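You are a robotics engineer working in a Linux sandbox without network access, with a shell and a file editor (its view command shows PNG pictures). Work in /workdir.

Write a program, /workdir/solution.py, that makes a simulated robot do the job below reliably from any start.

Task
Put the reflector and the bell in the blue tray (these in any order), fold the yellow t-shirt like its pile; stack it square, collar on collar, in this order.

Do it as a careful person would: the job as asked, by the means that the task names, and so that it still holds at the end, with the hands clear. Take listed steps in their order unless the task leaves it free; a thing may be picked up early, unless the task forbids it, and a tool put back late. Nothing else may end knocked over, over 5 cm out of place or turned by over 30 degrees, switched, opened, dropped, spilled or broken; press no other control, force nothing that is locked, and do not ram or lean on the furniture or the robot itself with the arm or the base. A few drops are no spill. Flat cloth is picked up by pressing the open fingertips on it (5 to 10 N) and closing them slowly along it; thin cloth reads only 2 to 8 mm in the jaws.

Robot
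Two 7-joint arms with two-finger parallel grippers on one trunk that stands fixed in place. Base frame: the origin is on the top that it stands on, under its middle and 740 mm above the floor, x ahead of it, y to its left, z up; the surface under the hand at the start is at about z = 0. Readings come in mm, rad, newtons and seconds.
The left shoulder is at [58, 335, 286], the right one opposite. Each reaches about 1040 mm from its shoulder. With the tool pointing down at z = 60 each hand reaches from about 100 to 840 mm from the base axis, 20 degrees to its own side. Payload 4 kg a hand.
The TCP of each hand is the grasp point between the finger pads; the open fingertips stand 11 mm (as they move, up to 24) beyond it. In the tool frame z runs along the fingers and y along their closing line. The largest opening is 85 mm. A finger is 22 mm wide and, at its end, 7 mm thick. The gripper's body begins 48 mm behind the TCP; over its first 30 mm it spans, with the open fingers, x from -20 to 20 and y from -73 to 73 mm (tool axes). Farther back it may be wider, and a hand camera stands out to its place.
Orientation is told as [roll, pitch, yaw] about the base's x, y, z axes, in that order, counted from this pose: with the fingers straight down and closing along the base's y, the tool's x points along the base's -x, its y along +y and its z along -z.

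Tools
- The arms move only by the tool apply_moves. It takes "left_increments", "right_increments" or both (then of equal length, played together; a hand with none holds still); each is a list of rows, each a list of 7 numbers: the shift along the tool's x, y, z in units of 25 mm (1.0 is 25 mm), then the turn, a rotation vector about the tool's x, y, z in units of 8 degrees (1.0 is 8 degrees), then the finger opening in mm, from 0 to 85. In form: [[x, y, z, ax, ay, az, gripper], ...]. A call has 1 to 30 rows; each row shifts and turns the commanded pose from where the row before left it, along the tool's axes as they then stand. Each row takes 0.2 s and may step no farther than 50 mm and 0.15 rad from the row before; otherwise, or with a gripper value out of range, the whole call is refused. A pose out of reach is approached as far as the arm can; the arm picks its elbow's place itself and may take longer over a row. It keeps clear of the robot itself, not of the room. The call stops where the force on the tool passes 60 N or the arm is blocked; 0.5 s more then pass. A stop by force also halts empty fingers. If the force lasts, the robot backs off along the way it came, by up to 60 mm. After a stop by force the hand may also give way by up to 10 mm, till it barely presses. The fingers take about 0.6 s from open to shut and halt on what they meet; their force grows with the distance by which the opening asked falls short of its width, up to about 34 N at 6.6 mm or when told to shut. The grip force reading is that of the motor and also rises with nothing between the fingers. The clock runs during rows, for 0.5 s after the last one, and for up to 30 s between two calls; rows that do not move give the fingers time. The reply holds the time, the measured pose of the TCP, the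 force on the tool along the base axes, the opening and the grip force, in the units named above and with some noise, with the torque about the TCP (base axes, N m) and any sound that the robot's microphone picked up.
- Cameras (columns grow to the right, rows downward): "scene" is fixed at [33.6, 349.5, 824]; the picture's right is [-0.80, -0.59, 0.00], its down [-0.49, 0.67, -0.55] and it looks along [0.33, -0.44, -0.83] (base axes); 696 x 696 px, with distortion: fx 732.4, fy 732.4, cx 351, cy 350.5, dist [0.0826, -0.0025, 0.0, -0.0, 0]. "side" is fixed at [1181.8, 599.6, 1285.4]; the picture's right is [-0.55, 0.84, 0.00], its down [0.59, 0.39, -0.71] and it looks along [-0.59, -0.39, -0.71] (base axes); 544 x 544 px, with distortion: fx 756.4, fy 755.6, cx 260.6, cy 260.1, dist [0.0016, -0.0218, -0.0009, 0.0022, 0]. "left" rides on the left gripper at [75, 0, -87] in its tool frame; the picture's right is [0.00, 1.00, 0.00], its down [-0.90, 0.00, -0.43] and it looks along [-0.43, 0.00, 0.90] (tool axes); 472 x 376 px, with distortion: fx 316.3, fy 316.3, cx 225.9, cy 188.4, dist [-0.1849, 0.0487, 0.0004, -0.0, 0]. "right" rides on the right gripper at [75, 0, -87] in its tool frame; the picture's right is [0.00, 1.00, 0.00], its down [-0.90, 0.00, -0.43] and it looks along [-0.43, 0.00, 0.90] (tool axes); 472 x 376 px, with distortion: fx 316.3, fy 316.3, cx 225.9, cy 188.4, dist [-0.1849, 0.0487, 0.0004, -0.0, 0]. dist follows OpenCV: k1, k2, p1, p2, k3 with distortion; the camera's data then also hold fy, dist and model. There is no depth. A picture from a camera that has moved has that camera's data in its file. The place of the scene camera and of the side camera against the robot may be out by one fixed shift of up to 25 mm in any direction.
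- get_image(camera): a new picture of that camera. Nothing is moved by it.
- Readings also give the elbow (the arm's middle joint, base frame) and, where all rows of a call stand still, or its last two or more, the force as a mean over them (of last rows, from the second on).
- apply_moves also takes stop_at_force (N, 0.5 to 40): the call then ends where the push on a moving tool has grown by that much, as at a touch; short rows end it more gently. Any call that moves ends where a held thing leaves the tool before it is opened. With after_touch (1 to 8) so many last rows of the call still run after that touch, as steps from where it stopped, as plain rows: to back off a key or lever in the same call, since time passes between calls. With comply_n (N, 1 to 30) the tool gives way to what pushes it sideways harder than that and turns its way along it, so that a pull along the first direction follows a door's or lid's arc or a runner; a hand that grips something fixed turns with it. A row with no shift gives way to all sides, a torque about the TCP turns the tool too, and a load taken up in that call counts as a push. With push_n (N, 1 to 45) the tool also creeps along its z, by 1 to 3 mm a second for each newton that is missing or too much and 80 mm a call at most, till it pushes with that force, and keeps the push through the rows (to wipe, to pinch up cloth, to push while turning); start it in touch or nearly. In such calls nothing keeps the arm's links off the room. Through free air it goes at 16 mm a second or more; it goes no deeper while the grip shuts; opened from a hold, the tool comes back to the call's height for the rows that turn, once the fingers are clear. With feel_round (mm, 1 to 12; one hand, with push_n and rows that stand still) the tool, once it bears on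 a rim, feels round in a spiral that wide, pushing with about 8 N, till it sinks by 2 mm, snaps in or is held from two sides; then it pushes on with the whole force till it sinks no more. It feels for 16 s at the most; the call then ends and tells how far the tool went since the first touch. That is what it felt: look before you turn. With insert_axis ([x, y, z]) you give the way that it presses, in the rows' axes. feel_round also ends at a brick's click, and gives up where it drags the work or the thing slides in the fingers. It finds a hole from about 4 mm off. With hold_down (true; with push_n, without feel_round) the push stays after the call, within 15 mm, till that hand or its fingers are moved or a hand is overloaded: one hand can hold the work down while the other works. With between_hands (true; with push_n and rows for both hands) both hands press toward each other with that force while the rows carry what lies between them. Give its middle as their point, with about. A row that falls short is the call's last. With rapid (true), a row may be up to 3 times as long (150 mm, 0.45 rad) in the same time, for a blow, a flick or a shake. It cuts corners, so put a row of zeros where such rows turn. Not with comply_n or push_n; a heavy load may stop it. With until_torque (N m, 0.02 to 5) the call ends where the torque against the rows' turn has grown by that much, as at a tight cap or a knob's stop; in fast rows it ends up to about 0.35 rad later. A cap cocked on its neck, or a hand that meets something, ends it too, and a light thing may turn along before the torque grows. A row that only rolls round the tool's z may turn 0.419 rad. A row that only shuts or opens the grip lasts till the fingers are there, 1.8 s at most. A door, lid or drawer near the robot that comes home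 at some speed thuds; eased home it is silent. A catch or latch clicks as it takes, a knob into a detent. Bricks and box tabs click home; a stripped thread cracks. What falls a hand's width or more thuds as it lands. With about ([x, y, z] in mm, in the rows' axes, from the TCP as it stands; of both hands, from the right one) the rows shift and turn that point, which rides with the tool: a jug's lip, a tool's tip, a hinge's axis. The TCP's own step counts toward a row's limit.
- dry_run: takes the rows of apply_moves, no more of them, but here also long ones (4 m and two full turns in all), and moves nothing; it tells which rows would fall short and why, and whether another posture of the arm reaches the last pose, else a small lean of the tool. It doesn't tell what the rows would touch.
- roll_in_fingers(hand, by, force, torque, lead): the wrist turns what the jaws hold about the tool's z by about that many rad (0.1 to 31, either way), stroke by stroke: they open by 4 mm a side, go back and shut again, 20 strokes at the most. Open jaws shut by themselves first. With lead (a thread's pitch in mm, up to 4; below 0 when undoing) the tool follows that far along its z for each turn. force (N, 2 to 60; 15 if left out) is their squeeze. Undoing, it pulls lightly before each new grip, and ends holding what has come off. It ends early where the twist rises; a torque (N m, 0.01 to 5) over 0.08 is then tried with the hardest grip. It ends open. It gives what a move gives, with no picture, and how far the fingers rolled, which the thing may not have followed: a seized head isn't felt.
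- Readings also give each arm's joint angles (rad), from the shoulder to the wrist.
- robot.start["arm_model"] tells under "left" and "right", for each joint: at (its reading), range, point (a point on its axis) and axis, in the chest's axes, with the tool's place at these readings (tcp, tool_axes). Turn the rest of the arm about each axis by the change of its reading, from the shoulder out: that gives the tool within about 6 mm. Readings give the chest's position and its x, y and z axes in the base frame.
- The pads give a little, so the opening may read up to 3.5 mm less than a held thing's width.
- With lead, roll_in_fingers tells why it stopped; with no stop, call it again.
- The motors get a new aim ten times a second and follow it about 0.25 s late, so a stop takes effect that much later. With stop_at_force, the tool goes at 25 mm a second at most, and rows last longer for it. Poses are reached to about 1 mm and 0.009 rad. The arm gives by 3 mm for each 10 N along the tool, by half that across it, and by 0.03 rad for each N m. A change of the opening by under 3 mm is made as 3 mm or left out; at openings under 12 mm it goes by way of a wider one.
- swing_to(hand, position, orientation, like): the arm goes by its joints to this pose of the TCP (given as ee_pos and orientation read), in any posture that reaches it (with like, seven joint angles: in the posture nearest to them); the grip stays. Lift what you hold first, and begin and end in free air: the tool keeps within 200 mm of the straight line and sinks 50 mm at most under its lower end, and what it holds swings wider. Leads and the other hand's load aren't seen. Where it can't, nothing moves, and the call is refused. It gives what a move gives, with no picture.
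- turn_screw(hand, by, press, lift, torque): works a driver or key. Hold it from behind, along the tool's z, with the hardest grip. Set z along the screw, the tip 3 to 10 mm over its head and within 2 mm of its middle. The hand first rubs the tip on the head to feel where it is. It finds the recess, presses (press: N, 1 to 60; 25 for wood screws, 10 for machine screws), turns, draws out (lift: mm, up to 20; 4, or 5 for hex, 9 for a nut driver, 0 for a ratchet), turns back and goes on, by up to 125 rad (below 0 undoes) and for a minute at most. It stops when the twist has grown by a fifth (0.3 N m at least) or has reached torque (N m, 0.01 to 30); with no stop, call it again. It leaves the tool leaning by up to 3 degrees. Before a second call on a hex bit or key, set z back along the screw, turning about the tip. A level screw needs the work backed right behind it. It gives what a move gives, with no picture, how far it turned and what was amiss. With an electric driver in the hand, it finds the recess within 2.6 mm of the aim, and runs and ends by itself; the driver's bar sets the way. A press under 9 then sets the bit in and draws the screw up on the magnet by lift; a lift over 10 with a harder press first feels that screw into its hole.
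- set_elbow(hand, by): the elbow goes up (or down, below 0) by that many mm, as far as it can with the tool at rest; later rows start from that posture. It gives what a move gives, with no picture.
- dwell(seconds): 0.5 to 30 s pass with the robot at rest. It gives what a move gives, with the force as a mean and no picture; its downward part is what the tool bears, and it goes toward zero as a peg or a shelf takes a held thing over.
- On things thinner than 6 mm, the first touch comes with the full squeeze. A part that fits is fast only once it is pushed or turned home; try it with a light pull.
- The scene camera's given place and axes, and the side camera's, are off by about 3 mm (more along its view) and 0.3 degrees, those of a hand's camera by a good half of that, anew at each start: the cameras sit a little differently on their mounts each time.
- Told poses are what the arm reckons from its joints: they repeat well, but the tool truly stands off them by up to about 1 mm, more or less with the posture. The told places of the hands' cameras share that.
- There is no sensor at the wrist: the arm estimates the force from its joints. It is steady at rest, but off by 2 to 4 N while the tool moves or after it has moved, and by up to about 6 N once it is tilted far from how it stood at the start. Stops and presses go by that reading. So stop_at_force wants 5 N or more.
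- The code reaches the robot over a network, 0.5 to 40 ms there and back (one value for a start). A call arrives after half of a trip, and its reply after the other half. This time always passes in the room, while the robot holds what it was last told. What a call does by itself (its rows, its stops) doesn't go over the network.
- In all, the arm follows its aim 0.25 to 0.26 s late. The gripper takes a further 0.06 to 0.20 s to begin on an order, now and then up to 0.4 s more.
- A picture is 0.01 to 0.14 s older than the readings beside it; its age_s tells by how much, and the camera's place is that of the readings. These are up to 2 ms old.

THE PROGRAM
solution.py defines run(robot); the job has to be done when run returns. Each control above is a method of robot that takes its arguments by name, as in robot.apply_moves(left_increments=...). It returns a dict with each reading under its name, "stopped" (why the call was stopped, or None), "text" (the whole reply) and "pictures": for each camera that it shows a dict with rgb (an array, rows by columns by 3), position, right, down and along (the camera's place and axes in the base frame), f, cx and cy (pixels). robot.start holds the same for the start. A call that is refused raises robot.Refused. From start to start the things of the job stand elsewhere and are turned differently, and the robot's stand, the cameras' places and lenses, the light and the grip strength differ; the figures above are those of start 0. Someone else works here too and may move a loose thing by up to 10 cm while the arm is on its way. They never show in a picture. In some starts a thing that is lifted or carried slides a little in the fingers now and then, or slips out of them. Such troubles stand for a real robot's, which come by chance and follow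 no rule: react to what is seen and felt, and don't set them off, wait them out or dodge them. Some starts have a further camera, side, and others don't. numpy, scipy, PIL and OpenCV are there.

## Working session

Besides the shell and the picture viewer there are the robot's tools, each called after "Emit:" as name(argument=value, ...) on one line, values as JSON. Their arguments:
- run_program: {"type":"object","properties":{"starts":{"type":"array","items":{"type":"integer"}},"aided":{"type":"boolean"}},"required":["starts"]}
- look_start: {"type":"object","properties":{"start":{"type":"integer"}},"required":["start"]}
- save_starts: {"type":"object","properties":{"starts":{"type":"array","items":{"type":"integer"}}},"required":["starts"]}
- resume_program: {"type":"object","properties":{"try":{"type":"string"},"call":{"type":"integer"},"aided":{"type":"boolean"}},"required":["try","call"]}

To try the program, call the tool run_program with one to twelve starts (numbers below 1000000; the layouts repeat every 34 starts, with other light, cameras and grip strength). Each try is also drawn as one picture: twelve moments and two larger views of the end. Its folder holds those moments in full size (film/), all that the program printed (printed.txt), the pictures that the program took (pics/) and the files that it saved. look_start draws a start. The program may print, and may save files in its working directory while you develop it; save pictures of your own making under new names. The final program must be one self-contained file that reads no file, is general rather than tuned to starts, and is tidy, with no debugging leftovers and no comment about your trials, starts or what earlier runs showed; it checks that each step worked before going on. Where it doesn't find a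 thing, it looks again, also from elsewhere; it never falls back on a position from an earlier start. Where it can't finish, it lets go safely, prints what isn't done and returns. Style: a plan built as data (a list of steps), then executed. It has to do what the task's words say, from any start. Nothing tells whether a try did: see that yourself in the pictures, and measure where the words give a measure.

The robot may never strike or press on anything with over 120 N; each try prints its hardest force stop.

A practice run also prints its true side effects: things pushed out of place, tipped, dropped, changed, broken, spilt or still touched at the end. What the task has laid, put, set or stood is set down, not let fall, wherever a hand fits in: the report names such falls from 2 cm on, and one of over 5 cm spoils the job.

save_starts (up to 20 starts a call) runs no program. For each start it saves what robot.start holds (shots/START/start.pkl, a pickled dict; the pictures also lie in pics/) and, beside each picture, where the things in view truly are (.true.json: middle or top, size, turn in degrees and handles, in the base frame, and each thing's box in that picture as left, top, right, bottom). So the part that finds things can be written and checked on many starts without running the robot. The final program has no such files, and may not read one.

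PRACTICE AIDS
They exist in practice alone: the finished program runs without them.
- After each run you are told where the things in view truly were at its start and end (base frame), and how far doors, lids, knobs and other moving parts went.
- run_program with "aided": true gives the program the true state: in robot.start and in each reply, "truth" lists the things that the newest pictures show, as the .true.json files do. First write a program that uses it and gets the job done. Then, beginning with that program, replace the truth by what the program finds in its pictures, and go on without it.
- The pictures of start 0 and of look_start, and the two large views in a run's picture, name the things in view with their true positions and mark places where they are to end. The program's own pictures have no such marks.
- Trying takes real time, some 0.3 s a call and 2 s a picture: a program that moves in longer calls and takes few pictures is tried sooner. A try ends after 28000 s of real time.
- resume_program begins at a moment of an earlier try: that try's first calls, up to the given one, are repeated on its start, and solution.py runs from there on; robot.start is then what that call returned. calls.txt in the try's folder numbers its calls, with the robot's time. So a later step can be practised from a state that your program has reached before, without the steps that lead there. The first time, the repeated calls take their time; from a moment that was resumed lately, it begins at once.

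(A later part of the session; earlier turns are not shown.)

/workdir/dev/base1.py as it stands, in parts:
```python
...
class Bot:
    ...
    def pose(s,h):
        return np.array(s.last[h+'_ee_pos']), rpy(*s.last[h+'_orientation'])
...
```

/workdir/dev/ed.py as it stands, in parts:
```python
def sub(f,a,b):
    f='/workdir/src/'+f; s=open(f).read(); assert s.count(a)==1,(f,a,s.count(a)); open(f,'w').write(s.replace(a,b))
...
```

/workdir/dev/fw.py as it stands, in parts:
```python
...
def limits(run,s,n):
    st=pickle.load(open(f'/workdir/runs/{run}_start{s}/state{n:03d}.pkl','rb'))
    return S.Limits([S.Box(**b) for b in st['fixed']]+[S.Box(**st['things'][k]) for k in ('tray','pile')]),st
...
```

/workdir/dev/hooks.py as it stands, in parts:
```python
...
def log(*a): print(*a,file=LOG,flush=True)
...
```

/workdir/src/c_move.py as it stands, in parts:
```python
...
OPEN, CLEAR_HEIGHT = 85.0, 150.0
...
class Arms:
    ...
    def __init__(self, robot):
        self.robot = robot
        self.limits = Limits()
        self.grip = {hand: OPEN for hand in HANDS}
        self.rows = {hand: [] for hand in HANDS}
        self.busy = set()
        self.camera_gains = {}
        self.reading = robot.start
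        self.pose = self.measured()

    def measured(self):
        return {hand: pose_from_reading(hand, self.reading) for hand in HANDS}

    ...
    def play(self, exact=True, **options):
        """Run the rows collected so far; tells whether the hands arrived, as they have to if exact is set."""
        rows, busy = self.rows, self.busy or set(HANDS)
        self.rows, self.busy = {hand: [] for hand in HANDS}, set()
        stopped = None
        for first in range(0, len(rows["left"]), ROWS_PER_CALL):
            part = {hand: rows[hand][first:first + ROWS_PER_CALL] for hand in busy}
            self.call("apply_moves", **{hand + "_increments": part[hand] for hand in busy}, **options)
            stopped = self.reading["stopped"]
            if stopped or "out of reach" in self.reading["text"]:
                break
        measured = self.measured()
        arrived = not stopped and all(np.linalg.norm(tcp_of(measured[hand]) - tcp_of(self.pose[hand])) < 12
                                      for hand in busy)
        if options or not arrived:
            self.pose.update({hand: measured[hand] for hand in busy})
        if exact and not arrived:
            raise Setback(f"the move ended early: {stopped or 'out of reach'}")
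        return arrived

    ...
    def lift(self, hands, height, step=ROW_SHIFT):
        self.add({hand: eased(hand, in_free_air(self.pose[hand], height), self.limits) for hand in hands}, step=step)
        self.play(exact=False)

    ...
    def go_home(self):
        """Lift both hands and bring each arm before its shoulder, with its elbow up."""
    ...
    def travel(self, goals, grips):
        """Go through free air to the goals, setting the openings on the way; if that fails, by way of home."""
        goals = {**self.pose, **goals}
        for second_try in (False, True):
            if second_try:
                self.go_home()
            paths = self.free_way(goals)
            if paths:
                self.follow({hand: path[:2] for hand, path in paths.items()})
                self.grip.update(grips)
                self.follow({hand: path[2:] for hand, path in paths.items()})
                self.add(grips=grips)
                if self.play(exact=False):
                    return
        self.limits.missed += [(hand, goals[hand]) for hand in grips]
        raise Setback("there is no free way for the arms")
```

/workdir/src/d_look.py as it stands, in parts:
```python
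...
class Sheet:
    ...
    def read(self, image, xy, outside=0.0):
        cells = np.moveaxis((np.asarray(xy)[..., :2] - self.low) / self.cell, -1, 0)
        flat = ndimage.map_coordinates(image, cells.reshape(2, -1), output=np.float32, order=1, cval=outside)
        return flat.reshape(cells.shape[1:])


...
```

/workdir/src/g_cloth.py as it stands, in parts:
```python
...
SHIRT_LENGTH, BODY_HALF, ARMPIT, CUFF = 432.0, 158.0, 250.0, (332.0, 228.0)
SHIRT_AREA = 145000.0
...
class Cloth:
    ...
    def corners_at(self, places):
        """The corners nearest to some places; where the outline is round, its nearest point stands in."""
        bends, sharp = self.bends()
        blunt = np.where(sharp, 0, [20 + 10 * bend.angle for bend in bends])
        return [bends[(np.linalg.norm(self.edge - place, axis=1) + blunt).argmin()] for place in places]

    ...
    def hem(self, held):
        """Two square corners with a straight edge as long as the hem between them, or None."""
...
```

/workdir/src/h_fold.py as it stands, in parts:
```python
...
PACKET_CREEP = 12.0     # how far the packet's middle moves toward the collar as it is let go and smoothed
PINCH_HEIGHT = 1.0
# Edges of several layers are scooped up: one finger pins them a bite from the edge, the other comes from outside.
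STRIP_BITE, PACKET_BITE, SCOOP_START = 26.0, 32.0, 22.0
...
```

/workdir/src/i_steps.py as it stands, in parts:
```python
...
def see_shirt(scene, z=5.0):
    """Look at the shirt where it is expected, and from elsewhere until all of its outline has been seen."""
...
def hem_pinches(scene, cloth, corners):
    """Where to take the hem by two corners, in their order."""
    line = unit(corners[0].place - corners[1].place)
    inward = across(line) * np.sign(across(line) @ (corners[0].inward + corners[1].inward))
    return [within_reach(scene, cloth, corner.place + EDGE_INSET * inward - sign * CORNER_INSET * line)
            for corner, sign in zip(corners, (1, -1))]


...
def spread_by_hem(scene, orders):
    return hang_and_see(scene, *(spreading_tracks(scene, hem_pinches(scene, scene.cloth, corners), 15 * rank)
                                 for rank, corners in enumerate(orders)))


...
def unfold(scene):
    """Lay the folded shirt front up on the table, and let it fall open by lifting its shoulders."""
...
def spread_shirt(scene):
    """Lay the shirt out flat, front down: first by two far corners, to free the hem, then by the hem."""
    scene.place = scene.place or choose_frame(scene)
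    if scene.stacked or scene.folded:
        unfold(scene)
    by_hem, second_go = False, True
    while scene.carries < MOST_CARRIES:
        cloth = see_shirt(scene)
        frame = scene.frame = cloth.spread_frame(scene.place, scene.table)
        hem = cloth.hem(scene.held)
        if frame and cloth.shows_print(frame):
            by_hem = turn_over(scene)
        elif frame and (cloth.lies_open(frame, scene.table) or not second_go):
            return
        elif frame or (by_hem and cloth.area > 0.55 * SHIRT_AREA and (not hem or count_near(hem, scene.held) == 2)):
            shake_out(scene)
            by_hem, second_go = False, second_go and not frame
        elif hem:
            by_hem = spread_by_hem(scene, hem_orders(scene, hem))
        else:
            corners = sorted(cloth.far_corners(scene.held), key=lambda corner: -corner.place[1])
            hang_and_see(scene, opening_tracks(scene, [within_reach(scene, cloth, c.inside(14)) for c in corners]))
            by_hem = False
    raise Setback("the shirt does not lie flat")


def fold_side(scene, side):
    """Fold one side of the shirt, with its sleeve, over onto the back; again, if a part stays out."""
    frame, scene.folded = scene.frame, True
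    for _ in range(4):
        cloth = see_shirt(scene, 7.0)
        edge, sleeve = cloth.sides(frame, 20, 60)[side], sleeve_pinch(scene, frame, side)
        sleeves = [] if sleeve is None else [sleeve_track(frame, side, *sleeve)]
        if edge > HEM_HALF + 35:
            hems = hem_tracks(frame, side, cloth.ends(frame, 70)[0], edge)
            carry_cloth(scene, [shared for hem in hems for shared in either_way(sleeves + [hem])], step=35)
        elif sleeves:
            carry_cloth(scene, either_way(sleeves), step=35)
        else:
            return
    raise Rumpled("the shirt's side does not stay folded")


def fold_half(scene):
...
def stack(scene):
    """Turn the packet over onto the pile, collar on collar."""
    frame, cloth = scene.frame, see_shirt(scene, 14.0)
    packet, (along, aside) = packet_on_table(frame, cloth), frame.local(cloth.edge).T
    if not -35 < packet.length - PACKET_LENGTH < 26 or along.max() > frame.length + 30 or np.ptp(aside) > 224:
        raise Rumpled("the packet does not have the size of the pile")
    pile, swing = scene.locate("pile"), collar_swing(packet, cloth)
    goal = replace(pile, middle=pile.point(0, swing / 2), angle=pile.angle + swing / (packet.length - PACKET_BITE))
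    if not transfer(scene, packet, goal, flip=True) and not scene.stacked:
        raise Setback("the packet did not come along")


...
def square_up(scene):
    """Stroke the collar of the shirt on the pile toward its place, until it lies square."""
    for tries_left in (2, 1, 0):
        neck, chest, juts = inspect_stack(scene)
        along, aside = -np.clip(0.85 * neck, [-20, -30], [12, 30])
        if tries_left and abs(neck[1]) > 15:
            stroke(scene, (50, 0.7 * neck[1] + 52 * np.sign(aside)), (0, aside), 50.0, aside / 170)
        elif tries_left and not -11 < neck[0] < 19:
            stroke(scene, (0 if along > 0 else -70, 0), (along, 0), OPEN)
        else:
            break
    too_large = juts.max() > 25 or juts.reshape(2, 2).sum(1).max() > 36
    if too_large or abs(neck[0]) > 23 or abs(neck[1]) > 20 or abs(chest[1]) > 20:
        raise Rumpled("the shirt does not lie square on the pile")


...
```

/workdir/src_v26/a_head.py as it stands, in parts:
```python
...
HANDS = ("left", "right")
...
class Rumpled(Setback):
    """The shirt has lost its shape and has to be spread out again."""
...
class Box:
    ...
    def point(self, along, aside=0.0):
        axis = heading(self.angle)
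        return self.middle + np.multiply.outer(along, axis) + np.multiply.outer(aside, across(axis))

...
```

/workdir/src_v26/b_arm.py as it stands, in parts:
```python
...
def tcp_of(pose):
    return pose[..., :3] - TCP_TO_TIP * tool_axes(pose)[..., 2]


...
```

```bash
cd /workdir; python3 - <<'E'
import re,glob
for f in sorted(glob.glob('runs/027_*/log.txt')+glob.glob('runs/026_*/log.txt')):
    out=[];last=None
    for l in open(f):
        m=re.search(r'elb ([\d.]+) ([\d.]+)',l)
        if m: last=(int(float(m[1])),int(float(m[2])))
        if l.startswith('CARRY '): out.append(last)
    print(f[5:17],out, sum('TEXT' in l for l in open(f)))
E
grep -h TEXT runs/026_*/log.txt runs/027_*/log.txt | cut -c1-260
```

```text
026_start680 [(28, 4), (43, 8), (41, 23), (41, 25), (47, 71), (18, 57)] 0
026_start681 [(1, 58), (76, 19), (40, 18), (34, 25), (44, 3), (75, 13)] 0
026_start682 [(8, 59), (23, 4), (10, 36), (6, 72), (18, 42), (38, 106), (37, 94), (68, 100), (90, 32), (33, 53), (33, 48), (22, 64), (23, 93), (91, 88), (36, 102)] 0
026_start683 [(26, 15), (127, 46), (141, 48), (62, 44), (120, 26), (80, 30)] 0
026_start684 [(15, 29), (27, 26), (25, 33), (22, 29), (13, 50), (57, 85)] 1
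026_start685 [(98, 8), (9, 17), (5, 30), (15, 79), (15, 19), (23, 19)] 0
026_start686 [(15, 77), (10, 2), (8, 1), (66, 13)] 0
026_start687 [(81, 17), (22, 24), (23, 35), (38, 6), (25, 27), (23, 12), (18, 30)] 0
026_start688 [(6, 49), (5, 18), (5, 26), (29, 14), (45, 8), (68, 22)] 0
026_start689 [(1, 34), (13, 7), (26, 16), (57, 7), (1, 16), (114, 55)] 0
026_start690 [(10, 13), (72, 45), (71, 17), (9, 18), (10, 58), (63, 5), (48, 20), (43, 62), (24, 55), (33, 112), (52, 48), (52, 101), (60, 22), (50, 57), (17, 107)] 1
026_start691 [(24, 4), (99, 29), (58, 33), (123, 49), (89, 52), (110, 44), (105, 53), (131, 44)] 0
027_start692 [(23, 14), (81, 120), (89, 118), (22, 126), (43, 102), (32, 107)] 0
027_start693 [(103, 1), (47, 37), (59, 79), (45, 55), (52, 88), (112, 104)] 0
027_start694 [(1, 58), (27, 2), (19, 30), (20, 7), (68, 5), (26, 36)] 0
027_start695 [(12, 17), (1, 51), (50, 24), (46, 60), (68, 19), (16, 103)] 0
027_start696 [(42, 12), (7, 19), (1, 36), (18, 13), (47, 17), (45, 72)] 0
027_start697 [(109, 38), (82, 1), (76, 8), (16, 19), (75, 7), (30, 33), (4, 23), (15, 67), (1, 31), (2, 120), (3, 49), (3, 63), (3, 8), (10, 21), (70, 77), (111, 79)] 1
027_start698 [(65, 105), (24, 2), (5, 45), (5, 25), (11, 21), (64, 20)] 0
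027_start699 [(108, 6), (1, 10), (20, 22), (14, 22), (2, 29), (39, 103)] 0
027_start700 [(6, 45), (1, 50), (3, 67), (12, 128), (35, 16), (20, 106), (1, 25), (124, 73), (118, 90), (94, 62), (81, 26), (81, 27), (84, 27), (84, 27), (39, 32), (42, 25), (41, 10)] 3
027_start701 [(5, 42), (4, 25), (30, 68), (14, 70), (20, 11), (48, 50)] 0
027_start702 [(45, 60), (26, 37), (17, 4), (1, 4), (26, 8), (16, 13)] 0
027_start703 [(82, 6), (9, 13), (29, 56), (59, 13), (10, 50), (60, 77)] 0
   TEXT ['left hand out of reach, approached as far as the arm can: row 4 (row 4: the arm would meet the other arm; short by 1.0 mm and 0.052 rad)'] [[0.538, 0.206, -0.314, 1.518, 0.297, 1.686, 2.286], [0.255, 0.36, -0.728, 1.47, 0.62, 1.634, 2.129]]
   TEXT ['right hand out of reach, approached as far as the arm can: row 1 (row 1: the arm would meet the other arm; short by 16.0 mm and 0.07 rad)'] [[0.225, 0.482, 0.632, 1.445, -0.283, 1.307, 0.248], [1.225, 0.372, -0.157, 0.859, 0.326, 1.581, -0.623]]
   TEXT ['right hand out of reach, approached as far as the arm can: row 3 (row 3: the arm would meet the other arm; short by 1.0 mm and 0.052 rad)'] [[0.302, 0.239, -0.637, 1.51, 0.375, 1.759, 2.199], [0.538, 0.295, -0.312, 1.438, 0.185, 1.527, 2.279]]
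   TEXT ["right hand out of reach, approached as far as the arm can: row 2 (row 2: the arm would meet the robot's body; short by 19.0 mm and 0.0 rad)"] [[-0.386, 0.682, -0.463, 2.046, 0.433, 0.648, -0.572], [1.004, 1.002, -0.321, 1.391, -0.504, 0.883, -1.164]]
   TEXT ["right hand out of reach, approached as far as the arm can: row 2 (row 2: the arm would meet the robot's body; short by 12.0 mm and 0.0 rad)"] [[-0.389, 0.691, -0.471, 2.037, 0.454, 0.654, -0.592], [1.0, 1.007, -0.323, 1.403, -0.515, 0.867, -1.148]]
   TEXT ["right hand out of reach, approached as far as the arm can: row 2 (row 2: the arm would meet the robot's body; short by 17.0 mm and 0.0 rad)"] [[-0.379, 0.689, -0.464, 2.035, 0.442, 0.658, -0.593], [1.0, 1.0, -0.321, 1.395, -0.506, 0.883, -1.155]]
```

```bash
cd /workdir; python3 - <<'E'
import re,glob,numpy as np
for runs in (['023','024','025'],['026'],['027']):
    R=[]
    for r in runs:
      for f in sorted(glob.glob(f'runs/{r}_*/log.txt')):
        first=True
        for l in open(f):
            if l.startswith('STEP stack'): first=True
            if l.startswith('INSPECT') and first:
                v=[float(x) for x in re.findall(r'-?\d+\.\d+',l.split('{')[0])]
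                if len(v)==8: R.append(v)
                first=False
    R=np.array(R)
    if len(R): print(runs,len(R),'median',np.median(R,0).round(1),'mean',R.mean(0).round(1),'sd',R.std(0).round(1))
E
```

```text
['023', '024', '025'] 36 median [-3.  11.   1.   5.   0.5 11.5  9.5 13. ] mean [-4.3 10.7 -0.6  5.6  2.5 11.9 10.  12. ] sd [13.9 22.6 12.7 10.2 10.4  5.   8.4  5.7]
['026'] 13 median [ 7.  7.  9.  4.  6. 11.  6. 15.] mean [ 5.5  3.2  7.6  2.9  7.6 11.1  4.9 12.4] sd [11.  17.3  9.9  8.5  8.8  5.8  5.8  5.4]
['027'] 13 median [ 5. -1.  5.  1.  5. 12.  1. 12.] mean [ 5.8 -0.3  7.8  1.6  5.6 12.8  5.  13.5] sd [10.2 22.1 10.2  7.3  8.8  7.1  7.7  8.2]
```

```bash
cd /workdir; cp -r src src_v27; cd dev; cat > e_tmp.py <<'E'
from ed import *
sub('c_move.py','''        self.camera_gains = {}
''','''        self.camera_gains = {}
        self.cramped = False    # whether an arm has fallen short since the elbows were last put in place
''')
sub('c_move.py','''        measured = self.measured()
        arrived = not stopped and all(np.linalg.norm(tcp_of(measured[hand]) - tcp_of(self.pose[hand])) < 12
                                      for hand in busy)
        if options or not arrived:
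''','''        measured = self.measured()
        short = [hand for hand in busy if np.linalg.norm(tcp_of(measured[hand]) - tcp_of(self.pose[hand])) > 12]
        arrived = not stopped and not short
        if exact and short and not stopped:
            self.limits.missed += [(hand, self.pose[hand]) for hand in short]
            self.cramped = True
        if options or not arrived:
''')
sub('c_move.py','''        self.pose = self.measured()
        self.lift(HANDS, CLEAR_HEIGHT)
        homes''','''        self.pose, self.cramped = self.measured(), False
        self.lift(HANDS, CLEAR_HEIGHT)
        homes''')
sub('c_move.py','''            if second_try:
                self.go_home()''','''            if second_try or self.cramped:
                self.go_home()''')
sub('i_steps.py','''    frame, scene.folded = scene.frame, True
    for _ in range(4):''','''    frame = scene.frame
    for _ in range(4):''')
sub('i_steps.py','''        else:
            return
    raise Rumpled("the shirt's side does not stay folded")''','''        else:
            return
        scene.folded = scene.folded or side < 0
    raise Rumpled("the shirt's side does not stay folded")''')
sub('i_steps.py','juts.max() > 25 or','juts.max() > 28 or')
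sub('i_steps.py','middle=pile.point(0, swing / 2)','middle=pile.point(0, PACKET_SHIFT + swing / 2)')
sub('h_fold.py','''PINCH_HEIGHT = 1.0
''','''PACKET_SHIFT = 3.0      # its right side fills out more than its left one, so it is put down this far to the left
PINCH_HEIGHT = 1.0
''')
E
cat ed.py; grep -n "folded" ../src/*.py
```

```text
def sub(f,a,b):
    f='/workdir/src/'+f; s=open(f).read(); assert s.count(a)==1,(f,a,s.count(a)); open(f,'w').write(s.replace(a,b))
def between(f,a,b,new):
    f='/workdir/src/'+f; s=open(f).read(); i=s.index(a); j=s.index(b,i) if b else len(s); open(f,'w').write(s[:i]+new+s[j:])
../src/e_find.py:5:# Half the outline of a folded shirt, as (toward the collar, aside) from its middle.
../src/e_find.py:124:    """The pile has the outline of a folded shirt and a print; its angle points to the collar."""
../src/f_scene.py:27:        self.folded = False     # whether folding has begun since the shirt was spread
../src/g_cloth.py:9:PILE_NECK = 104.0       # how far the neck of a folded shirt lies from its middle
../src/h_fold.py:3:# The folded shirt is a little narrower at the hem, so that the lower half stays hidden under the chest.
../src/i_steps.py:192:    """The box of the folded shirt, from its near edge to the collar."""
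../src/i_steps.py:246:    """Lay the folded shirt front up on the table, and let it fall open by lifting its shoulders."""
../src/i_steps.py:247:    place, scene.folded = scene.place, False
../src/i_steps.py:271:    if scene.stacked or scene.folded:
../src/i_steps.py:296:    frame, scene.folded = scene.frame, True
../src/i_steps.py:308:    raise Rumpled("the shirt's side does not stay folded")
../src/i_steps.py:316:        raise Rumpled("the folded sides do not leave the width of the pile")
```

```bash
cd /workdir/dev; python3 - <<'E'
s=open('e_tmp.py').read()
a=s.index("sub('i_steps.py','''    frame, scene.folded"); b=s.index("sub('i_steps.py','juts.max()")
s=s[:a]+s[b:]
s+='''
sub('i_steps.py',"""def turn_over(scene):
    \\"\\"\\"Swap the hands on the hem, by way of setting it down crosswise, and spread the shirt on its other face.\\"\\"\\"
    cloth = scene.cloth
    pinches = hem_pinches(scene, cloth, cloth.corners_at(scene.frame.point(0, np.array([BODY_HALF, -BODY_HALF]))))
""","""def hem_corners(scene):
    \\"\\"\\"The left and the right corner of the spread shirt's hem.\\"\\"\\"
    return scene.cloth.corners_at(scene.frame.point(0, np.array([BODY_HALF, -BODY_HALF])))


def turn_over(scene):
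    \\"\\"\\"Swap the hands on the hem, by way of setting it down crosswise, and spread the shirt on its other face.\\"\\"\\"
    pinches = hem_pinches(scene, scene.cloth, hem_corners(scene))
""")
sub('i_steps.py',"""    place, scene.folded = scene.place, False
    packet = scene.stacked or""","""    place = scene.place
    packet = scene.stacked or""")
sub('i_steps.py',"""    if scene.stacked or scene.folded:
        unfold(scene)
""","""    folded, scene.folded = scene.folded, False
    if scene.stacked or (folded and see_shirt(scene, 14.0).area < 0.77 * SHIRT_AREA):
        unfold(scene)
    elif folded:
        spread_by_hem(scene, [hem_corners(scene)])
""")
'''
open('e_tmp.py','w').write(s)
E
python3 e_tmp.py; cd ..; diff -r src_v27 src; dev/build.sh dev/hooks.py dev/x9.py; cd dev; OMP_NUM_THREADS=1 REC=1 timeout 300 python3 replay.py 022 480 2>&1 | tail -8
```

```text
diff -r src_v27/c_move.py src/c_move.py
62a63
>         self.cramped = False    # whether an arm has fallen short since the elbows were last put in place
107,108c108,112
<         arrived = not stopped and all(np.linalg.norm(tcp_of(measured[hand]) - tcp_of(self.pose[hand])) < 12
<                                       for hand in busy)
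---
>         short = [hand for hand in busy if np.linalg.norm(tcp_of(measured[hand]) - tcp_of(self.pose[hand])) > 12]
>         arrived = not stopped and not short
>         if exact and short and not stopped:
>             self.limits.missed += [(hand, self.pose[hand]) for hand in short]
>             self.cramped = True
171c175
<         self.pose = self.measured()
---
>         self.pose, self.cramped = self.measured(), False
187c191
<             if second_try:
---
>             if second_try or self.cramped:
diff -r src_v27/h_fold.py src/h_fold.py
10a11
> PACKET_SHIFT = 3.0      # its right side fills out more than its left one, so it is put down this far to the left
diff -r src_v27/i_steps.py src/i_steps.py
166a167,171
> def hem_corners(scene):
>     """The left and the right corner of the spread shirt's hem."""
>     return scene.cloth.corners_at(scene.frame.point(0, np.array([BODY_HALF, -BODY_HALF])))
> 
> 
169,170c174
<     cloth = scene.cloth
<     pinches = hem_pinches(scene, cloth, cloth.corners_at(scene.frame.point(0, np.array([BODY_HALF, -BODY_HALF]))))
---
>     pinches = hem_pinches(scene, scene.cloth, hem_corners(scene))
247c251
<     place, scene.folded = scene.place, False
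---
>     place = scene.place
271c275,276
<     if scene.stacked or scene.folded:
---
>     folded, scene.folded = scene.folded, False
>     if scene.stacked or (folded and see_shirt(scene, 14.0).area < 0.77 * SHIRT_AREA):
272a278,279
>     elif folded:
>         spread_by_hem(scene, [hem_corners(scene)])
336c343
<     goal = replace(pile, middle=pile.point(0, swing / 2), angle=pile.angle + swing / (packet.length - PACKET_BITE))
---
>     goal = replace(pile, middle=pile.point(0, PACKET_SHIFT + swing / 2), angle=pile.angle + swing / (packet.length - PACKET_BITE))
398c405
<     too_large = juts.max() > 25 or juts.reshape(2, 2).sum(1).max() > 36
---
>     too_large = juts.max() > 28 or juts.reshape(2, 2).sum(1).max() > 36
2009 lines
[3.0, 3.0] 
see 111552.0 37
[3.0, 3.0] 
see 146740.0 38
[3.0, 3.0] 
see 146740.0 39
[3.0, 3.0] 
see 146740.0 41
```

```bash
cd /workdir/dev; cat > e_tmp.py <<'E'
from ed import *
sub('i_steps.py','''    goal = replace(pile, middle=pile.point(0, PACKET_SHIFT + swing / 2), angle=pile.angle + swing / (packet.length - PACKET_BITE))
''','''    goal = replace(pile, middle=pile.point(0, PACKET_SHIFT + swing / 2),
                   angle=pile.angle + swing / (packet.length - PACKET_BITE))
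''')
E
python3 e_tmp.py; cd ..; dev/build.sh dev/hooks.py dev/x9.py
```

```text
2010 lines
```

Emit:
run_program(starts=[704,705,706,707,708,709,710,711,712,713,720,734])

```text
start 704: the program ran to its end; ended at 321 s after 131 calls; force stops 0; side effects: none; picture: runs/028_start704/film.png
truly, at the start (base frame, mm): reflector middle [445.0, -173.0, 12.0], turned -47.0 degrees; club tray top [299.0, -207.0, 4.0], turned -157.0 degrees; bell middle [332.0, -14.0, 18.0], turned 18.0 degrees; yellow t-shirt middle [287.0, 139.0, 32.0], its own corners (two of the hem, then the upper outer ends) [[370.0, 111.0, 2.0], [298.0, 130.0, 2.0], [285.0, 248.0, 1.0], [309.0, 46.0, 1.0]], the middle of its top edge [216.0, 196.0, 2.0], 21% lying open; blue tray middle [299.0, -207.0, 18.0], turned -157.0 degrees; folded yellow t-shirt middle [283.0, 437.0, 31.0], turned 82.0 degrees; folded yellow t-shirt middle [286.0, 451.0, 10.0], turned 80.0 degrees
truly, at the end (base frame, mm): reflector middle [285.0, -173.0, 16.0], turned -68.0 degrees; club tray top [299.0, -207.0, 4.0], turned -157.0 degrees; bell middle [319.0, -245.0, 22.0], turned -28.0 degrees; yellow t-shirt middle [296.0, 427.0, 53.0], its own corners (two of the hem, then the upper outer ends) [[200.0, 379.0, 46.0], [213.0, 482.0, 45.0], [265.0, 412.0, 52.0], [244.0, 460.0, 51.0]], the middle of its top edge [182.0, 442.0, 43.0], 29% lying open; folded yellow t-shirt middle [283.0, 437.0, 31.0], turned 82.0 degrees; folded yellow t-shirt middle [286.0, 451.0, 10.0], turned 80.0 degrees; blue tray middle [299.0, -207.0, 18.0], turned -157.0 degrees

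PASS 1 [3.2, 2.4] [2.0, 2.4] [2.4, 2.0] [2.4, 4.3] [3.2, 4.1] [7.6, 6.9] | neck,chest,juts [-1.0, 14.0] [5.0, 6.0] [0.0, 10.0, 17.0, 16.0] top None The job is done.

start 705: the program ran to its end; ended at 296 s after 124 calls; force stops 0; side effects: none; picture: runs/028_start705/film.png
truly, at the start (base frame, mm): reflector middle [456.0, -58.0, 12.0], turned 61.0 degrees; club tray top [315.0, -185.0, 4.0], turned 90.0 degrees; bell middle [471.0, -192.0, 18.0], turned -63.0 degrees; yellow t-shirt middle [407.0, 207.0, 32.0], its own corners (two of the hem, then the upper outer ends) [[493.0, 189.0, 2.0], [420.0, 199.0, 2.0], [392.0, 315.0, 1.0], [440.0, 117.0, 1.0]], the middle of its top edge [330.0, 255.0, 2.0], 21% lying open; blue tray middle [315.0, -185.0, 18.0], turned 90.0 degrees
truly, at the end (base frame, mm): reflector middle [277.0, -185.0, 16.0], turned 0.0 degrees; club tray top [315.0, -185.0, 4.0], turned 90.0 degrees; bell middle [361.0, -184.0, 22.0], turned -7.0 degrees; yellow t-shirt middle [388.0, 435.0, 56.0], its own corners (two of the hem, then the upper outer ends) [[304.0, 360.0, 45.0], [323.0, 459.0, 47.0], [359.0, 395.0, 62.0], [340.0, 470.0, 64.0]], the middle of its top edge [298.0, 414.0, 44.0], 26% lying open; folded yellow t-shirt middle [379.0, 431.0, 31.0], turned 103.0 degrees; folded yellow t-shirt middle [377.0, 433.0, 10.0], turned 101.0 degrees; blue tray middle [315.0, -185.0, 18.0], turned 90.0 degrees

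PASS 1 [2.9, 3.5] [2.3, 4.1] [3.5, 1.7] [2.0, 4.1] [2.0, 6.1] [7.5, 6.4] | neck,chest,juts [9.0, 0.0] [9.0, 4.0] [-3.0, 4.0, 0.0, 6.0] top None The job is done.

start 706: the program ran to its end; ended at 528 s after 195 calls; force stops 0; side effects: none; picture: runs/028_start706/film.png
truly, at the start (base frame, mm): reflector middle [325.0, -130.0, 12.0], turned 116.0 degrees; club tray top [165.0, -135.0, 4.0], turned 90.0 degrees; bell middle [259.0, -271.0, 18.0], turned 70.0 degrees; yellow t-shirt middle [279.0, 207.0, 32.0], its own corners (two of the hem, then the upper outer ends) [[361.0, 238.0, 2.0], [294.0, 207.0, 2.0], [208.0, 289.0, 1.0], [356.0, 149.0, 1.0]], the middle of its top edge [188.0, 205.0, 2.0], 21% lying open; blue tray middle [165.0, -135.0, 18.0], turned 90.0 degrees
truly, at the end (base frame, mm): reflector middle [128.0, -134.0, 16.0], turned 180.0 degrees; club tray top [165.0, -135.0, 4.0], turned 90.0 degrees; bell middle [209.0, -134.0, 22.0], turned 5.0 degrees; yellow t-shirt middle [316.0, 116.0, 1.0], its own corners (two of the hem, then the upper outer ends) [[105.0, -48.0, 21.0], [99.0, 251.0, 16.0], [406.0, 341.0, 12.0], [454.0, -49.0, 13.0]], the middle of its top edge [470.0, 123.0, -58.0], 89% lying open

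PASS 1 [4.8, 2.0] [2.4, 3.2] [4.0, 4.4] [4.4, 2.8] [2.0, 2.0] [5.2, 2.8] [2.0, 2.0] [5.2, 6.8] | neck,chest,juts [-2.0, 26.0] [4.0, 7.0] [-11.0, 30.0, 20.0, 16.0] top None | neck,chest,juts [-2.0, 13.0] [5.0, 2.0] [-8.0, 29.0, 14.0, 19.0] top None SETBACK square_up the shirt does not lie square on the pile

PASS 2 [7.6, 8.4] [4.4, 4.4] [3.6, 4.0] [2.8, 6.4] [3.6, 3.6] SETBACK spread_shirt there is no free way for the arms
SETBACK spread_shirt there is no free way for the arms
SETBACK spread_shirt there is no free way for the arms
Stopped, as there is no free way for the arms. Not done: spread the shirt out, front down; fold the shirt's left side in; fold the shirt's right side in; fold the shirt in half; stack the shirt on its pile; smooth the shirt; have the shirt lie square on its pile; check the things in the tray

start 707: the program ran to its end; ended at 310 s after 123 calls; force stops 0; side effects: none; picture: runs/028_start707/film.png
truly, at the start (base frame, mm): reflector middle [465.0, -250.0, 12.0], turned -5.0 degrees; club tray top [265.0, -235.0, 4.0], turned 90.0 degrees; bell middle [438.0, -337.0, 18.0], turned 157.0 degrees; yellow t-shirt middle [395.0, 164.0, 32.0], its own corners (two of the hem, then the upper outer ends) [[481.0, 146.0, 2.0], [408.0, 156.0, 2.0], [379.0, 272.0, 1.0], [429.0, 75.0, 1.0]], the middle of its top edge [318.0, 211.0, 2.0], 21% lying open; blue tray middle [265.0, -235.0, 18.0], turned 90.0 degrees
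truly, at the end (base frame, mm): reflector middle [225.0, -236.0, 16.0], turned 0.0 degrees; club tray top [265.0, -235.0, 4.0], turned 90.0 degrees; bell middle [296.0, -237.0, 22.0], turned -179.0 degrees; yellow t-shirt middle [355.0, 405.0, 54.0], its own corners (two of the hem, then the upper outer ends) [[277.0, 345.0, 47.0], [294.0, 421.0, 44.0], [320.0, 358.0, 61.0], [288.0, 433.0, 46.0]], the middle of its top edge [230.0, 405.0, 43.0], 30% lying open; folded yellow t-shirt middle [333.0, 404.0, 31.0], turned 93.0 degrees; folded yellow t-shirt middle [331.0, 410.0, 10.0], turned 91.0 degrees; blue tray middle [265.0, -235.0, 18.0], turned 90.0 degrees

PASS 1 [4.0, 4.0] [3.6, 2.3] [3.6, 2.3] [2.3, 2.3] [3.2, 5.6] [7.6, 6.5] | neck,chest,juts [-2.0, -7.0] [-1.0, -4.0] [-1.0, 21.0, 8.0, 15.0] top None The job is done.

start 708: the program ran to its end; ended at 321 s after 130 calls; force stops 0; side effects: none; picture: runs/028_start708/film.png
truly, at the start (base frame, mm): reflector middle [363.0, -481.0, 12.0], turned -62.0 degrees; club tray top [215.0, -585.0, 4.0], turned 90.0 degrees; bell middle [406.0, -620.0, 18.0], turned -38.0 degrees; yellow t-shirt middle [320.0, -260.0, 32.0], its own corners (two of the hem, then the upper outer ends) [[405.0, -234.0, 2.0], [335.0, -260.0, 2.0], [255.0, -172.0, 1.0], [393.0, -322.0, 1.0]], the middle of its top edge [230.0, -255.0, 2.0], 21% lying open; blue tray middle [215.0, -585.0, 18.0], turned 90.0 degrees; folded yellow t-shirt middle [233.0, 83.0, 31.0], turned 107.0 degrees; folded yellow t-shirt middle [231.0, 86.0, 10.0], turned 104.0 degrees
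truly, at the end (base frame, mm): reflector middle [182.0, -583.0, 16.0], turned 0.0 degrees; club tray top [215.0, -585.0, 4.0], turned 90.0 degrees; bell middle [256.0, -584.0, 22.0], turned -4.0 degrees; yellow t-shirt middle [237.0, 85.0, 54.0], its own corners (two of the hem, then the upper outer ends) [[170.0, 15.0, 44.0], [161.0, 88.0, 56.0], [196.0, 41.0, 61.0], [208.0, 120.0, 51.0]], the middle of its top edge [124.0, 44.0, 43.0], 29% lying open

PASS 1 [3.6, 2.9] [4.3, 4.0] [2.0, 5.9] [2.0, 5.2] [2.9, 2.0] [7.9, 7.6] | neck,chest,juts [14.0, 11.0] [22.0, 9.0] [17.0, 5.0, 4.0, 1.0] top None The job is done.

start 709: the program ran to its end; ended at 316 s after 133 calls; force stops 0; side effects: none; picture: runs/028_start709/film.png
truly, at the start (base frame, mm): reflector middle [452.0, 3.0, 12.0], turned 135.0 degrees; club tray top [265.0, -135.0, 4.0], turned 90.0 degrees; bell middle [433.0, -234.0, 18.0], turned 87.0 degrees; yellow t-shirt middle [380.0, 256.0, 32.0], its own corners (two of the hem, then the upper outer ends) [[467.0, 247.0, 2.0], [393.0, 249.0, 2.0], [354.0, 362.0, 1.0], [422.0, 170.0, 1.0]], the middle of its top edge [298.0, 296.0, 2.0], 21% lying open; blue tray middle [265.0, -135.0, 18.0], turned 90.0 degrees
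truly, at the end (base frame, mm): reflector middle [230.0, -136.0, 16.0], turned 179.0 degrees; club tray top [265.0, -135.0, 4.0], turned 90.0 degrees; bell middle [312.0, -135.0, 22.0], turned -1.0 degrees; yellow t-shirt middle [258.0, 540.0, 54.0], its own corners (two of the hem, then the upper outer ends) [[166.0, 504.0, 46.0], [195.0, 591.0, 47.0], [206.0, 522.0, 63.0], [238.0, 577.0, 55.0]], the middle of its top edge [135.0, 544.0, 39.0], 29% lying open; folded yellow t-shirt middle [251.0, 539.0, 31.0], turned 84.0 degrees; blue tray middle [265.0, -135.0, 18.0], turned 90.0 degrees

PASS 1 [4.8, 4.0] [4.8, 4.8] [4.0, 1.6] [4.8, 2.4] [4.0, 5.6] [8.4, 8.0] | neck,chest,juts [20.0, 22.0] [18.0, 17.0] [8.0, 4.0, 2.0, 8.0] top None | neck,chest,juts [19.0, 6.0] [20.0, 10.0] [15.0, 5.0, -1.0, 9.0] top None The job is done.

start 710: the program ran to its end; ended at 360 s after 150 calls; force stops 0; side effects: none; picture: runs/028_start710/film.png
truly, at the start (base frame, mm): reflector middle [494.0, -420.0, 12.0], turned -19.0 degrees; club tray top [265.0, -285.0, 4.0], turned 90.0 degrees; bell middle [324.0, -86.0, 18.0], turned 160.0 degrees; yellow t-shirt middle [404.0, 97.0, 32.0], its own corners (two of the hem, then the upper outer ends) [[490.0, 75.0, 2.0], [417.0, 89.0, 2.0], [394.0, 206.0, 1.0], [434.0, 6.0, 1.0]], the middle of its top edge [330.0, 148.0, 2.0], 21% lying open; blue tray middle [265.0, -285.0, 18.0], turned 90.0 degrees
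truly, at the end (base frame, mm): reflector middle [227.0, -284.0, 16.0], turned 0.0 degrees; club tray top [265.0, -285.0, 4.0], turned 90.0 degrees; bell middle [303.0, -287.0, 22.0], turned -174.0 degrees; yellow t-shirt middle [373.0, 402.0, 53.0], its own corners (two of the hem, then the upper outer ends) [[291.0, 355.0, 49.0], [292.0, 441.0, 45.0], [335.0, 354.0, 55.0], [325.0, 437.0, 54.0]], the middle of its top edge [256.0, 386.0, 43.0], 29% lying open; folded yellow t-shirt middle [348.0, 397.0, 31.0], turned 96.0 degrees; folded yellow t-shirt middle [346.0, 402.0, 10.0], turned 94.0 degrees; blue tray middle [265.0, -285.0, 18.0], turned 90.0 degrees
SETBACK put_in_tray the move ended early: stopped in row 6 (left hand): the held thing left the tool; the commanded pose is now the measured one
SETBACK put_in_tray the bell is not in the fingers

PASS 1 [2.6, 2.9] [2.9, 3.2] [2.6, 2.6] [1.9, 2.6] [3.5, 3.2] [7.0, 7.7] | neck,chest,juts [-8.0, 3.0] [-6.0, 3.0] [-7.0, 18.0, 5.0, 3.0] top None The job is done.

start 711: the program ran to its end; ended at 403 s after 161 calls; force stops 0; side effects: none; picture: runs/028_start711/film.png
truly, at the start (base frame, mm): reflector middle [458.0, -107.0, 12.0], turned 53.0 degrees; club tray top [265.0, -135.0, 4.0], turned 90.0 degrees; bell middle [319.0, -285.0, 18.0], turned -49.0 degrees; yellow t-shirt middle [300.0, 219.0, 32.0], its own corners (two of the hem, then the upper outer ends) [[381.0, 253.0, 2.0], [315.0, 220.0, 2.0], [227.0, 299.0, 1.0], [379.0, 164.0, 1.0]], the middle of its top edge [210.0, 215.0, 2.0], 21% lying open; blue tray middle [265.0, -135.0, 18.0], turned 90.0 degrees
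truly, at the end (base frame, mm): reflector middle [225.0, -135.0, 16.0], turned 0.0 degrees; club tray top [265.0, -135.0, 4.0], turned 90.0 degrees; bell middle [306.0, -136.0, 22.0], turned 0.0 degrees; yellow t-shirt middle [291.0, 494.0, 56.0], its own corners (two of the hem, then the upper outer ends) [[236.0, 443.0, 43.0], [241.0, 485.0, 44.0], [253.0, 464.0, 65.0], [241.0, 505.0, 52.0]], the middle of its top edge [163.0, 447.0, 45.0], 29% lying open; folded yellow t-shirt middle [276.0, 489.0, 31.0], turned 106.0 degrees; folded yellow t-shirt middle [273.0, 492.0, 10.0], turned 104.0 degrees; blue tray middle [265.0, -135.0, 18.0], turned 90.0 degrees

PASS 1 [2.8, 4.1] [2.8, 4.8] [4.3, 5.2] [4.1, 4.1] [5.2, 2.0] [4.1, 3.2] [0.8, 6.4] LOST SETBACK fold_half the hem did not come along
[0.4, 5.6] LOST SETBACK fold_half the hem did not come along
[2.0, 3.6] [7.1, 8.0] | neck,chest,juts [1.0, 26.0] [6.0, 6.0] [12.0, 14.0, 13.0, 13.0] top None | neck,chest,juts [3.0, 7.0] [6.0, -2.0] [14.0, 12.0, 2.0, 13.0] top None The job is done.

start 712: the program ran to its end; ended at 369 s after 143 calls; force stops 0; side effects: none; picture: runs/028_start712/film.png
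truly, at the start (base frame, mm): reflector middle [380.0, -439.0, 12.0], turned 178.0 degrees; club tray top [215.0, -485.0, 4.0], turned 90.0 degrees; bell middle [382.0, -571.0, 18.0], turned -122.0 degrees; yellow t-shirt middle [255.0, -143.0, 32.0], its own corners (two of the hem, then the upper outer ends) [[343.0, -135.0, 2.0], [270.0, -147.0, 2.0], [210.0, -44.0, 1.0], [314.0, -219.0, 1.0]], the middle of its top edge [168.0, -120.0, 2.0], 21% lying open; blue tray middle [215.0, -485.0, 18.0], turned 90.0 degrees; folded yellow t-shirt middle [321.0, 206.0, 31.0], turned 89.0 degrees; folded yellow t-shirt middle [322.0, 216.0, 10.0], turned 86.0 degrees
truly, at the end (base frame, mm): reflector middle [254.0, -486.0, 16.0], turned 180.0 degrees; club tray top [215.0, -485.0, 4.0], turned 90.0 degrees; bell middle [174.0, -487.0, 22.0], turned -178.0 degrees; yellow t-shirt middle [331.0, 202.0, 55.0], its own corners (two of the hem, then the upper outer ends) [[230.0, 160.0, 50.0], [252.0, 244.0, 45.0], [255.0, 181.0, 52.0], [307.0, 238.0, 51.0]], the middle of its top edge [213.0, 195.0, 43.0], 29% lying open; folded yellow t-shirt middle [321.0, 206.0, 31.0], turned 89.0 degrees; folded yellow t-shirt middle [322.0, 216.0, 10.0], turned 86.0 degrees

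PASS 1 [2.4, 1.9] [1.9, 1.9] [3.2, 1.6] [2.4, 1.9] [1.9, 3.5] [4.5, 7.2] | neck,chest,juts [6.0, 24.0] [5.0, 7.0] [8.0, 3.0, 7.0, 3.0] top None | neck,chest,juts [5.0, 11.0] [5.0, 1.0] [8.0, 3.0, 3.0, 5.0] top None The job is done.

start 713: the program ran to its end; ended at 324 s after 126 calls; force stops 0; side effects: none; picture: runs/028_start713/film.png
truly, at the start (base frame, mm): reflector middle [351.0, -209.0, 12.0], turned 72.0 degrees; club tray top [215.0, -285.0, 4.0], turned 90.0 degrees; bell middle [404.0, -365.0, 18.0], turned -47.0 degrees; yellow t-shirt middle [301.0, -8.0, 32.0], its own corners (two of the hem, then the upper outer ends) [[388.0, 6.0, 2.0], [316.0, -11.0, 2.0], [249.0, 87.0, 1.0], [365.0, -79.0, 1.0]], the middle of its top edge [212.0, 9.0, 2.0], 21% lying open; blue tray middle [215.0, -285.0, 18.0], turned 90.0 degrees
truly, at the end (base frame, mm): reflector middle [178.0, -288.0, 16.0], turned 180.0 degrees; club tray top [215.0, -285.0, 4.0], turned 90.0 degrees; bell middle [258.0, -287.0, 22.0], turned 0.0 degrees; yellow t-shirt middle [281.0, 331.0, 55.0], its own corners (two of the hem, then the upper outer ends) [[220.0, 280.0, 43.0], [226.0, 339.0, 47.0], [243.0, 314.0, 68.0], [217.0, 345.0, 44.0]], the middle of its top edge [159.0, 291.0, 43.0], 30% lying open; folded yellow t-shirt middle [271.0, 327.0, 31.0], turned 104.0 degrees; folded yellow t-shirt middle [269.0, 329.0, 10.0], turned 102.0 degrees; blue tray middle [215.0, -285.0, 18.0], turned 90.0 degrees

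PASS 1 [3.6, 3.3] [1.5, 2.1] [2.1, 2.4] [2.4, 2.7] [2.1, 2.7] [6.0, 8.1] | neck,chest,juts [16.0, 1.0] [13.0, 4.0] [16.0, 10.0, 5.0, 14.0] top None The job is done.

start 720: the program ran to its end; ended at 301 s after 122 calls; force stops 0; side effects: none; picture: runs/028_start720/film.png
truly, at the start (base frame, mm): reflector middle [233.0, -556.0, 12.0], turned -167.0 degrees; club tray top [215.0, -685.0, 4.0], turned 90.0 degrees; bell middle [370.0, -765.0, 18.0], turned 150.0 degrees; yellow t-shirt middle [295.0, -372.0, 32.0], its own corners (two of the hem, then the upper outer ends) [[380.0, -348.0, 2.0], [310.0, -373.0, 2.0], [233.0, -282.0, 1.0], [366.0, -436.0, 1.0]], the middle of its top edge [205.0, -364.0, 2.0], 21% lying open; blue tray middle [215.0, -685.0, 18.0], turned 90.0 degrees; folded yellow t-shirt middle [275.0, 44.0, 31.0], turned 110.0 degrees; folded yellow t-shirt middle [273.0, 50.0, 10.0], turned 107.0 degrees
truly, at the end (base frame, mm): reflector middle [181.0, -684.0, 16.0], turned -90.0 degrees; club tray top [215.0, -685.0, 4.0], turned 90.0 degrees; bell middle [248.0, -684.0, 22.0], turned -180.0 degrees; yellow t-shirt middle [287.0, 49.0, 54.0], its own corners (two of the hem, then the upper outer ends) [[211.0, -1.0, 51.0], [191.0, 44.0, 48.0], [255.0, -5.0, 58.0], [234.0, 59.0, 52.0]], the middle of its top edge [180.0, 19.0, 43.0], 28% lying open

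PASS 1 [4.2, 4.9] [4.6, 1.9] [3.4, 3.4] [2.3, 2.7] [2.3, 2.7] [8.0, 8.4] | neck,chest,juts [-0.0, -2.0] [1.0, 0.0] [-4.0, 5.0, 8.0, 8.0] top None The job is done.

start 734: the program ran to its end; ended at 356 s after 140 calls; force stops 0; side effects: none; picture: runs/028_start734/film.png
truly, at the start (base frame, mm): reflector middle [321.0, -139.0, 12.0], turned -86.0 degrees; club tray top [165.0, -135.0, 4.0], turned 90.0 degrees; bell middle [336.0, -285.0, 18.0], turned 7.0 degrees; yellow t-shirt middle [278.0, 177.0, 32.0], its own corners (two of the hem, then the upper outer ends) [[363.0, 153.0, 2.0], [290.0, 168.0, 2.0], [271.0, 286.0, 1.0], [305.0, 85.0, 1.0]], the middle of its top edge [205.0, 230.0, 2.0], 21% lying open; blue tray middle [165.0, -135.0, 18.0], turned 90.0 degrees
truly, at the end (base frame, mm): reflector middle [134.0, -136.0, 16.0], turned 0.0 degrees; club tray top [165.0, -135.0, 4.0], turned 90.0 degrees; bell middle [213.0, -136.0, 22.0], turned -5.0 degrees; yellow t-shirt middle [148.0, 579.0, 54.0], its own corners (two of the hem, then the upper outer ends) [[105.0, 595.0, 45.0], [131.0, 662.0, 47.0], [86.0, 585.0, 55.0], [117.0, 619.0, 45.0]], the middle of its top edge [19.0, 626.0, 46.0], 31% lying open
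SETBACK put_in_tray the bell has moved

PASS 1 [1.3, 5.2] [6.5, 3.2] [1.6, 1.6] [2.0, 1.6] [2.9, 1.6] [2.0, 2.0] [8.8, 8.8] | neck,chest,juts [18.0, -10.0] [25.0, 5.0] [17.0, 7.0, 14.0, 15.0] top None The job is done.
```

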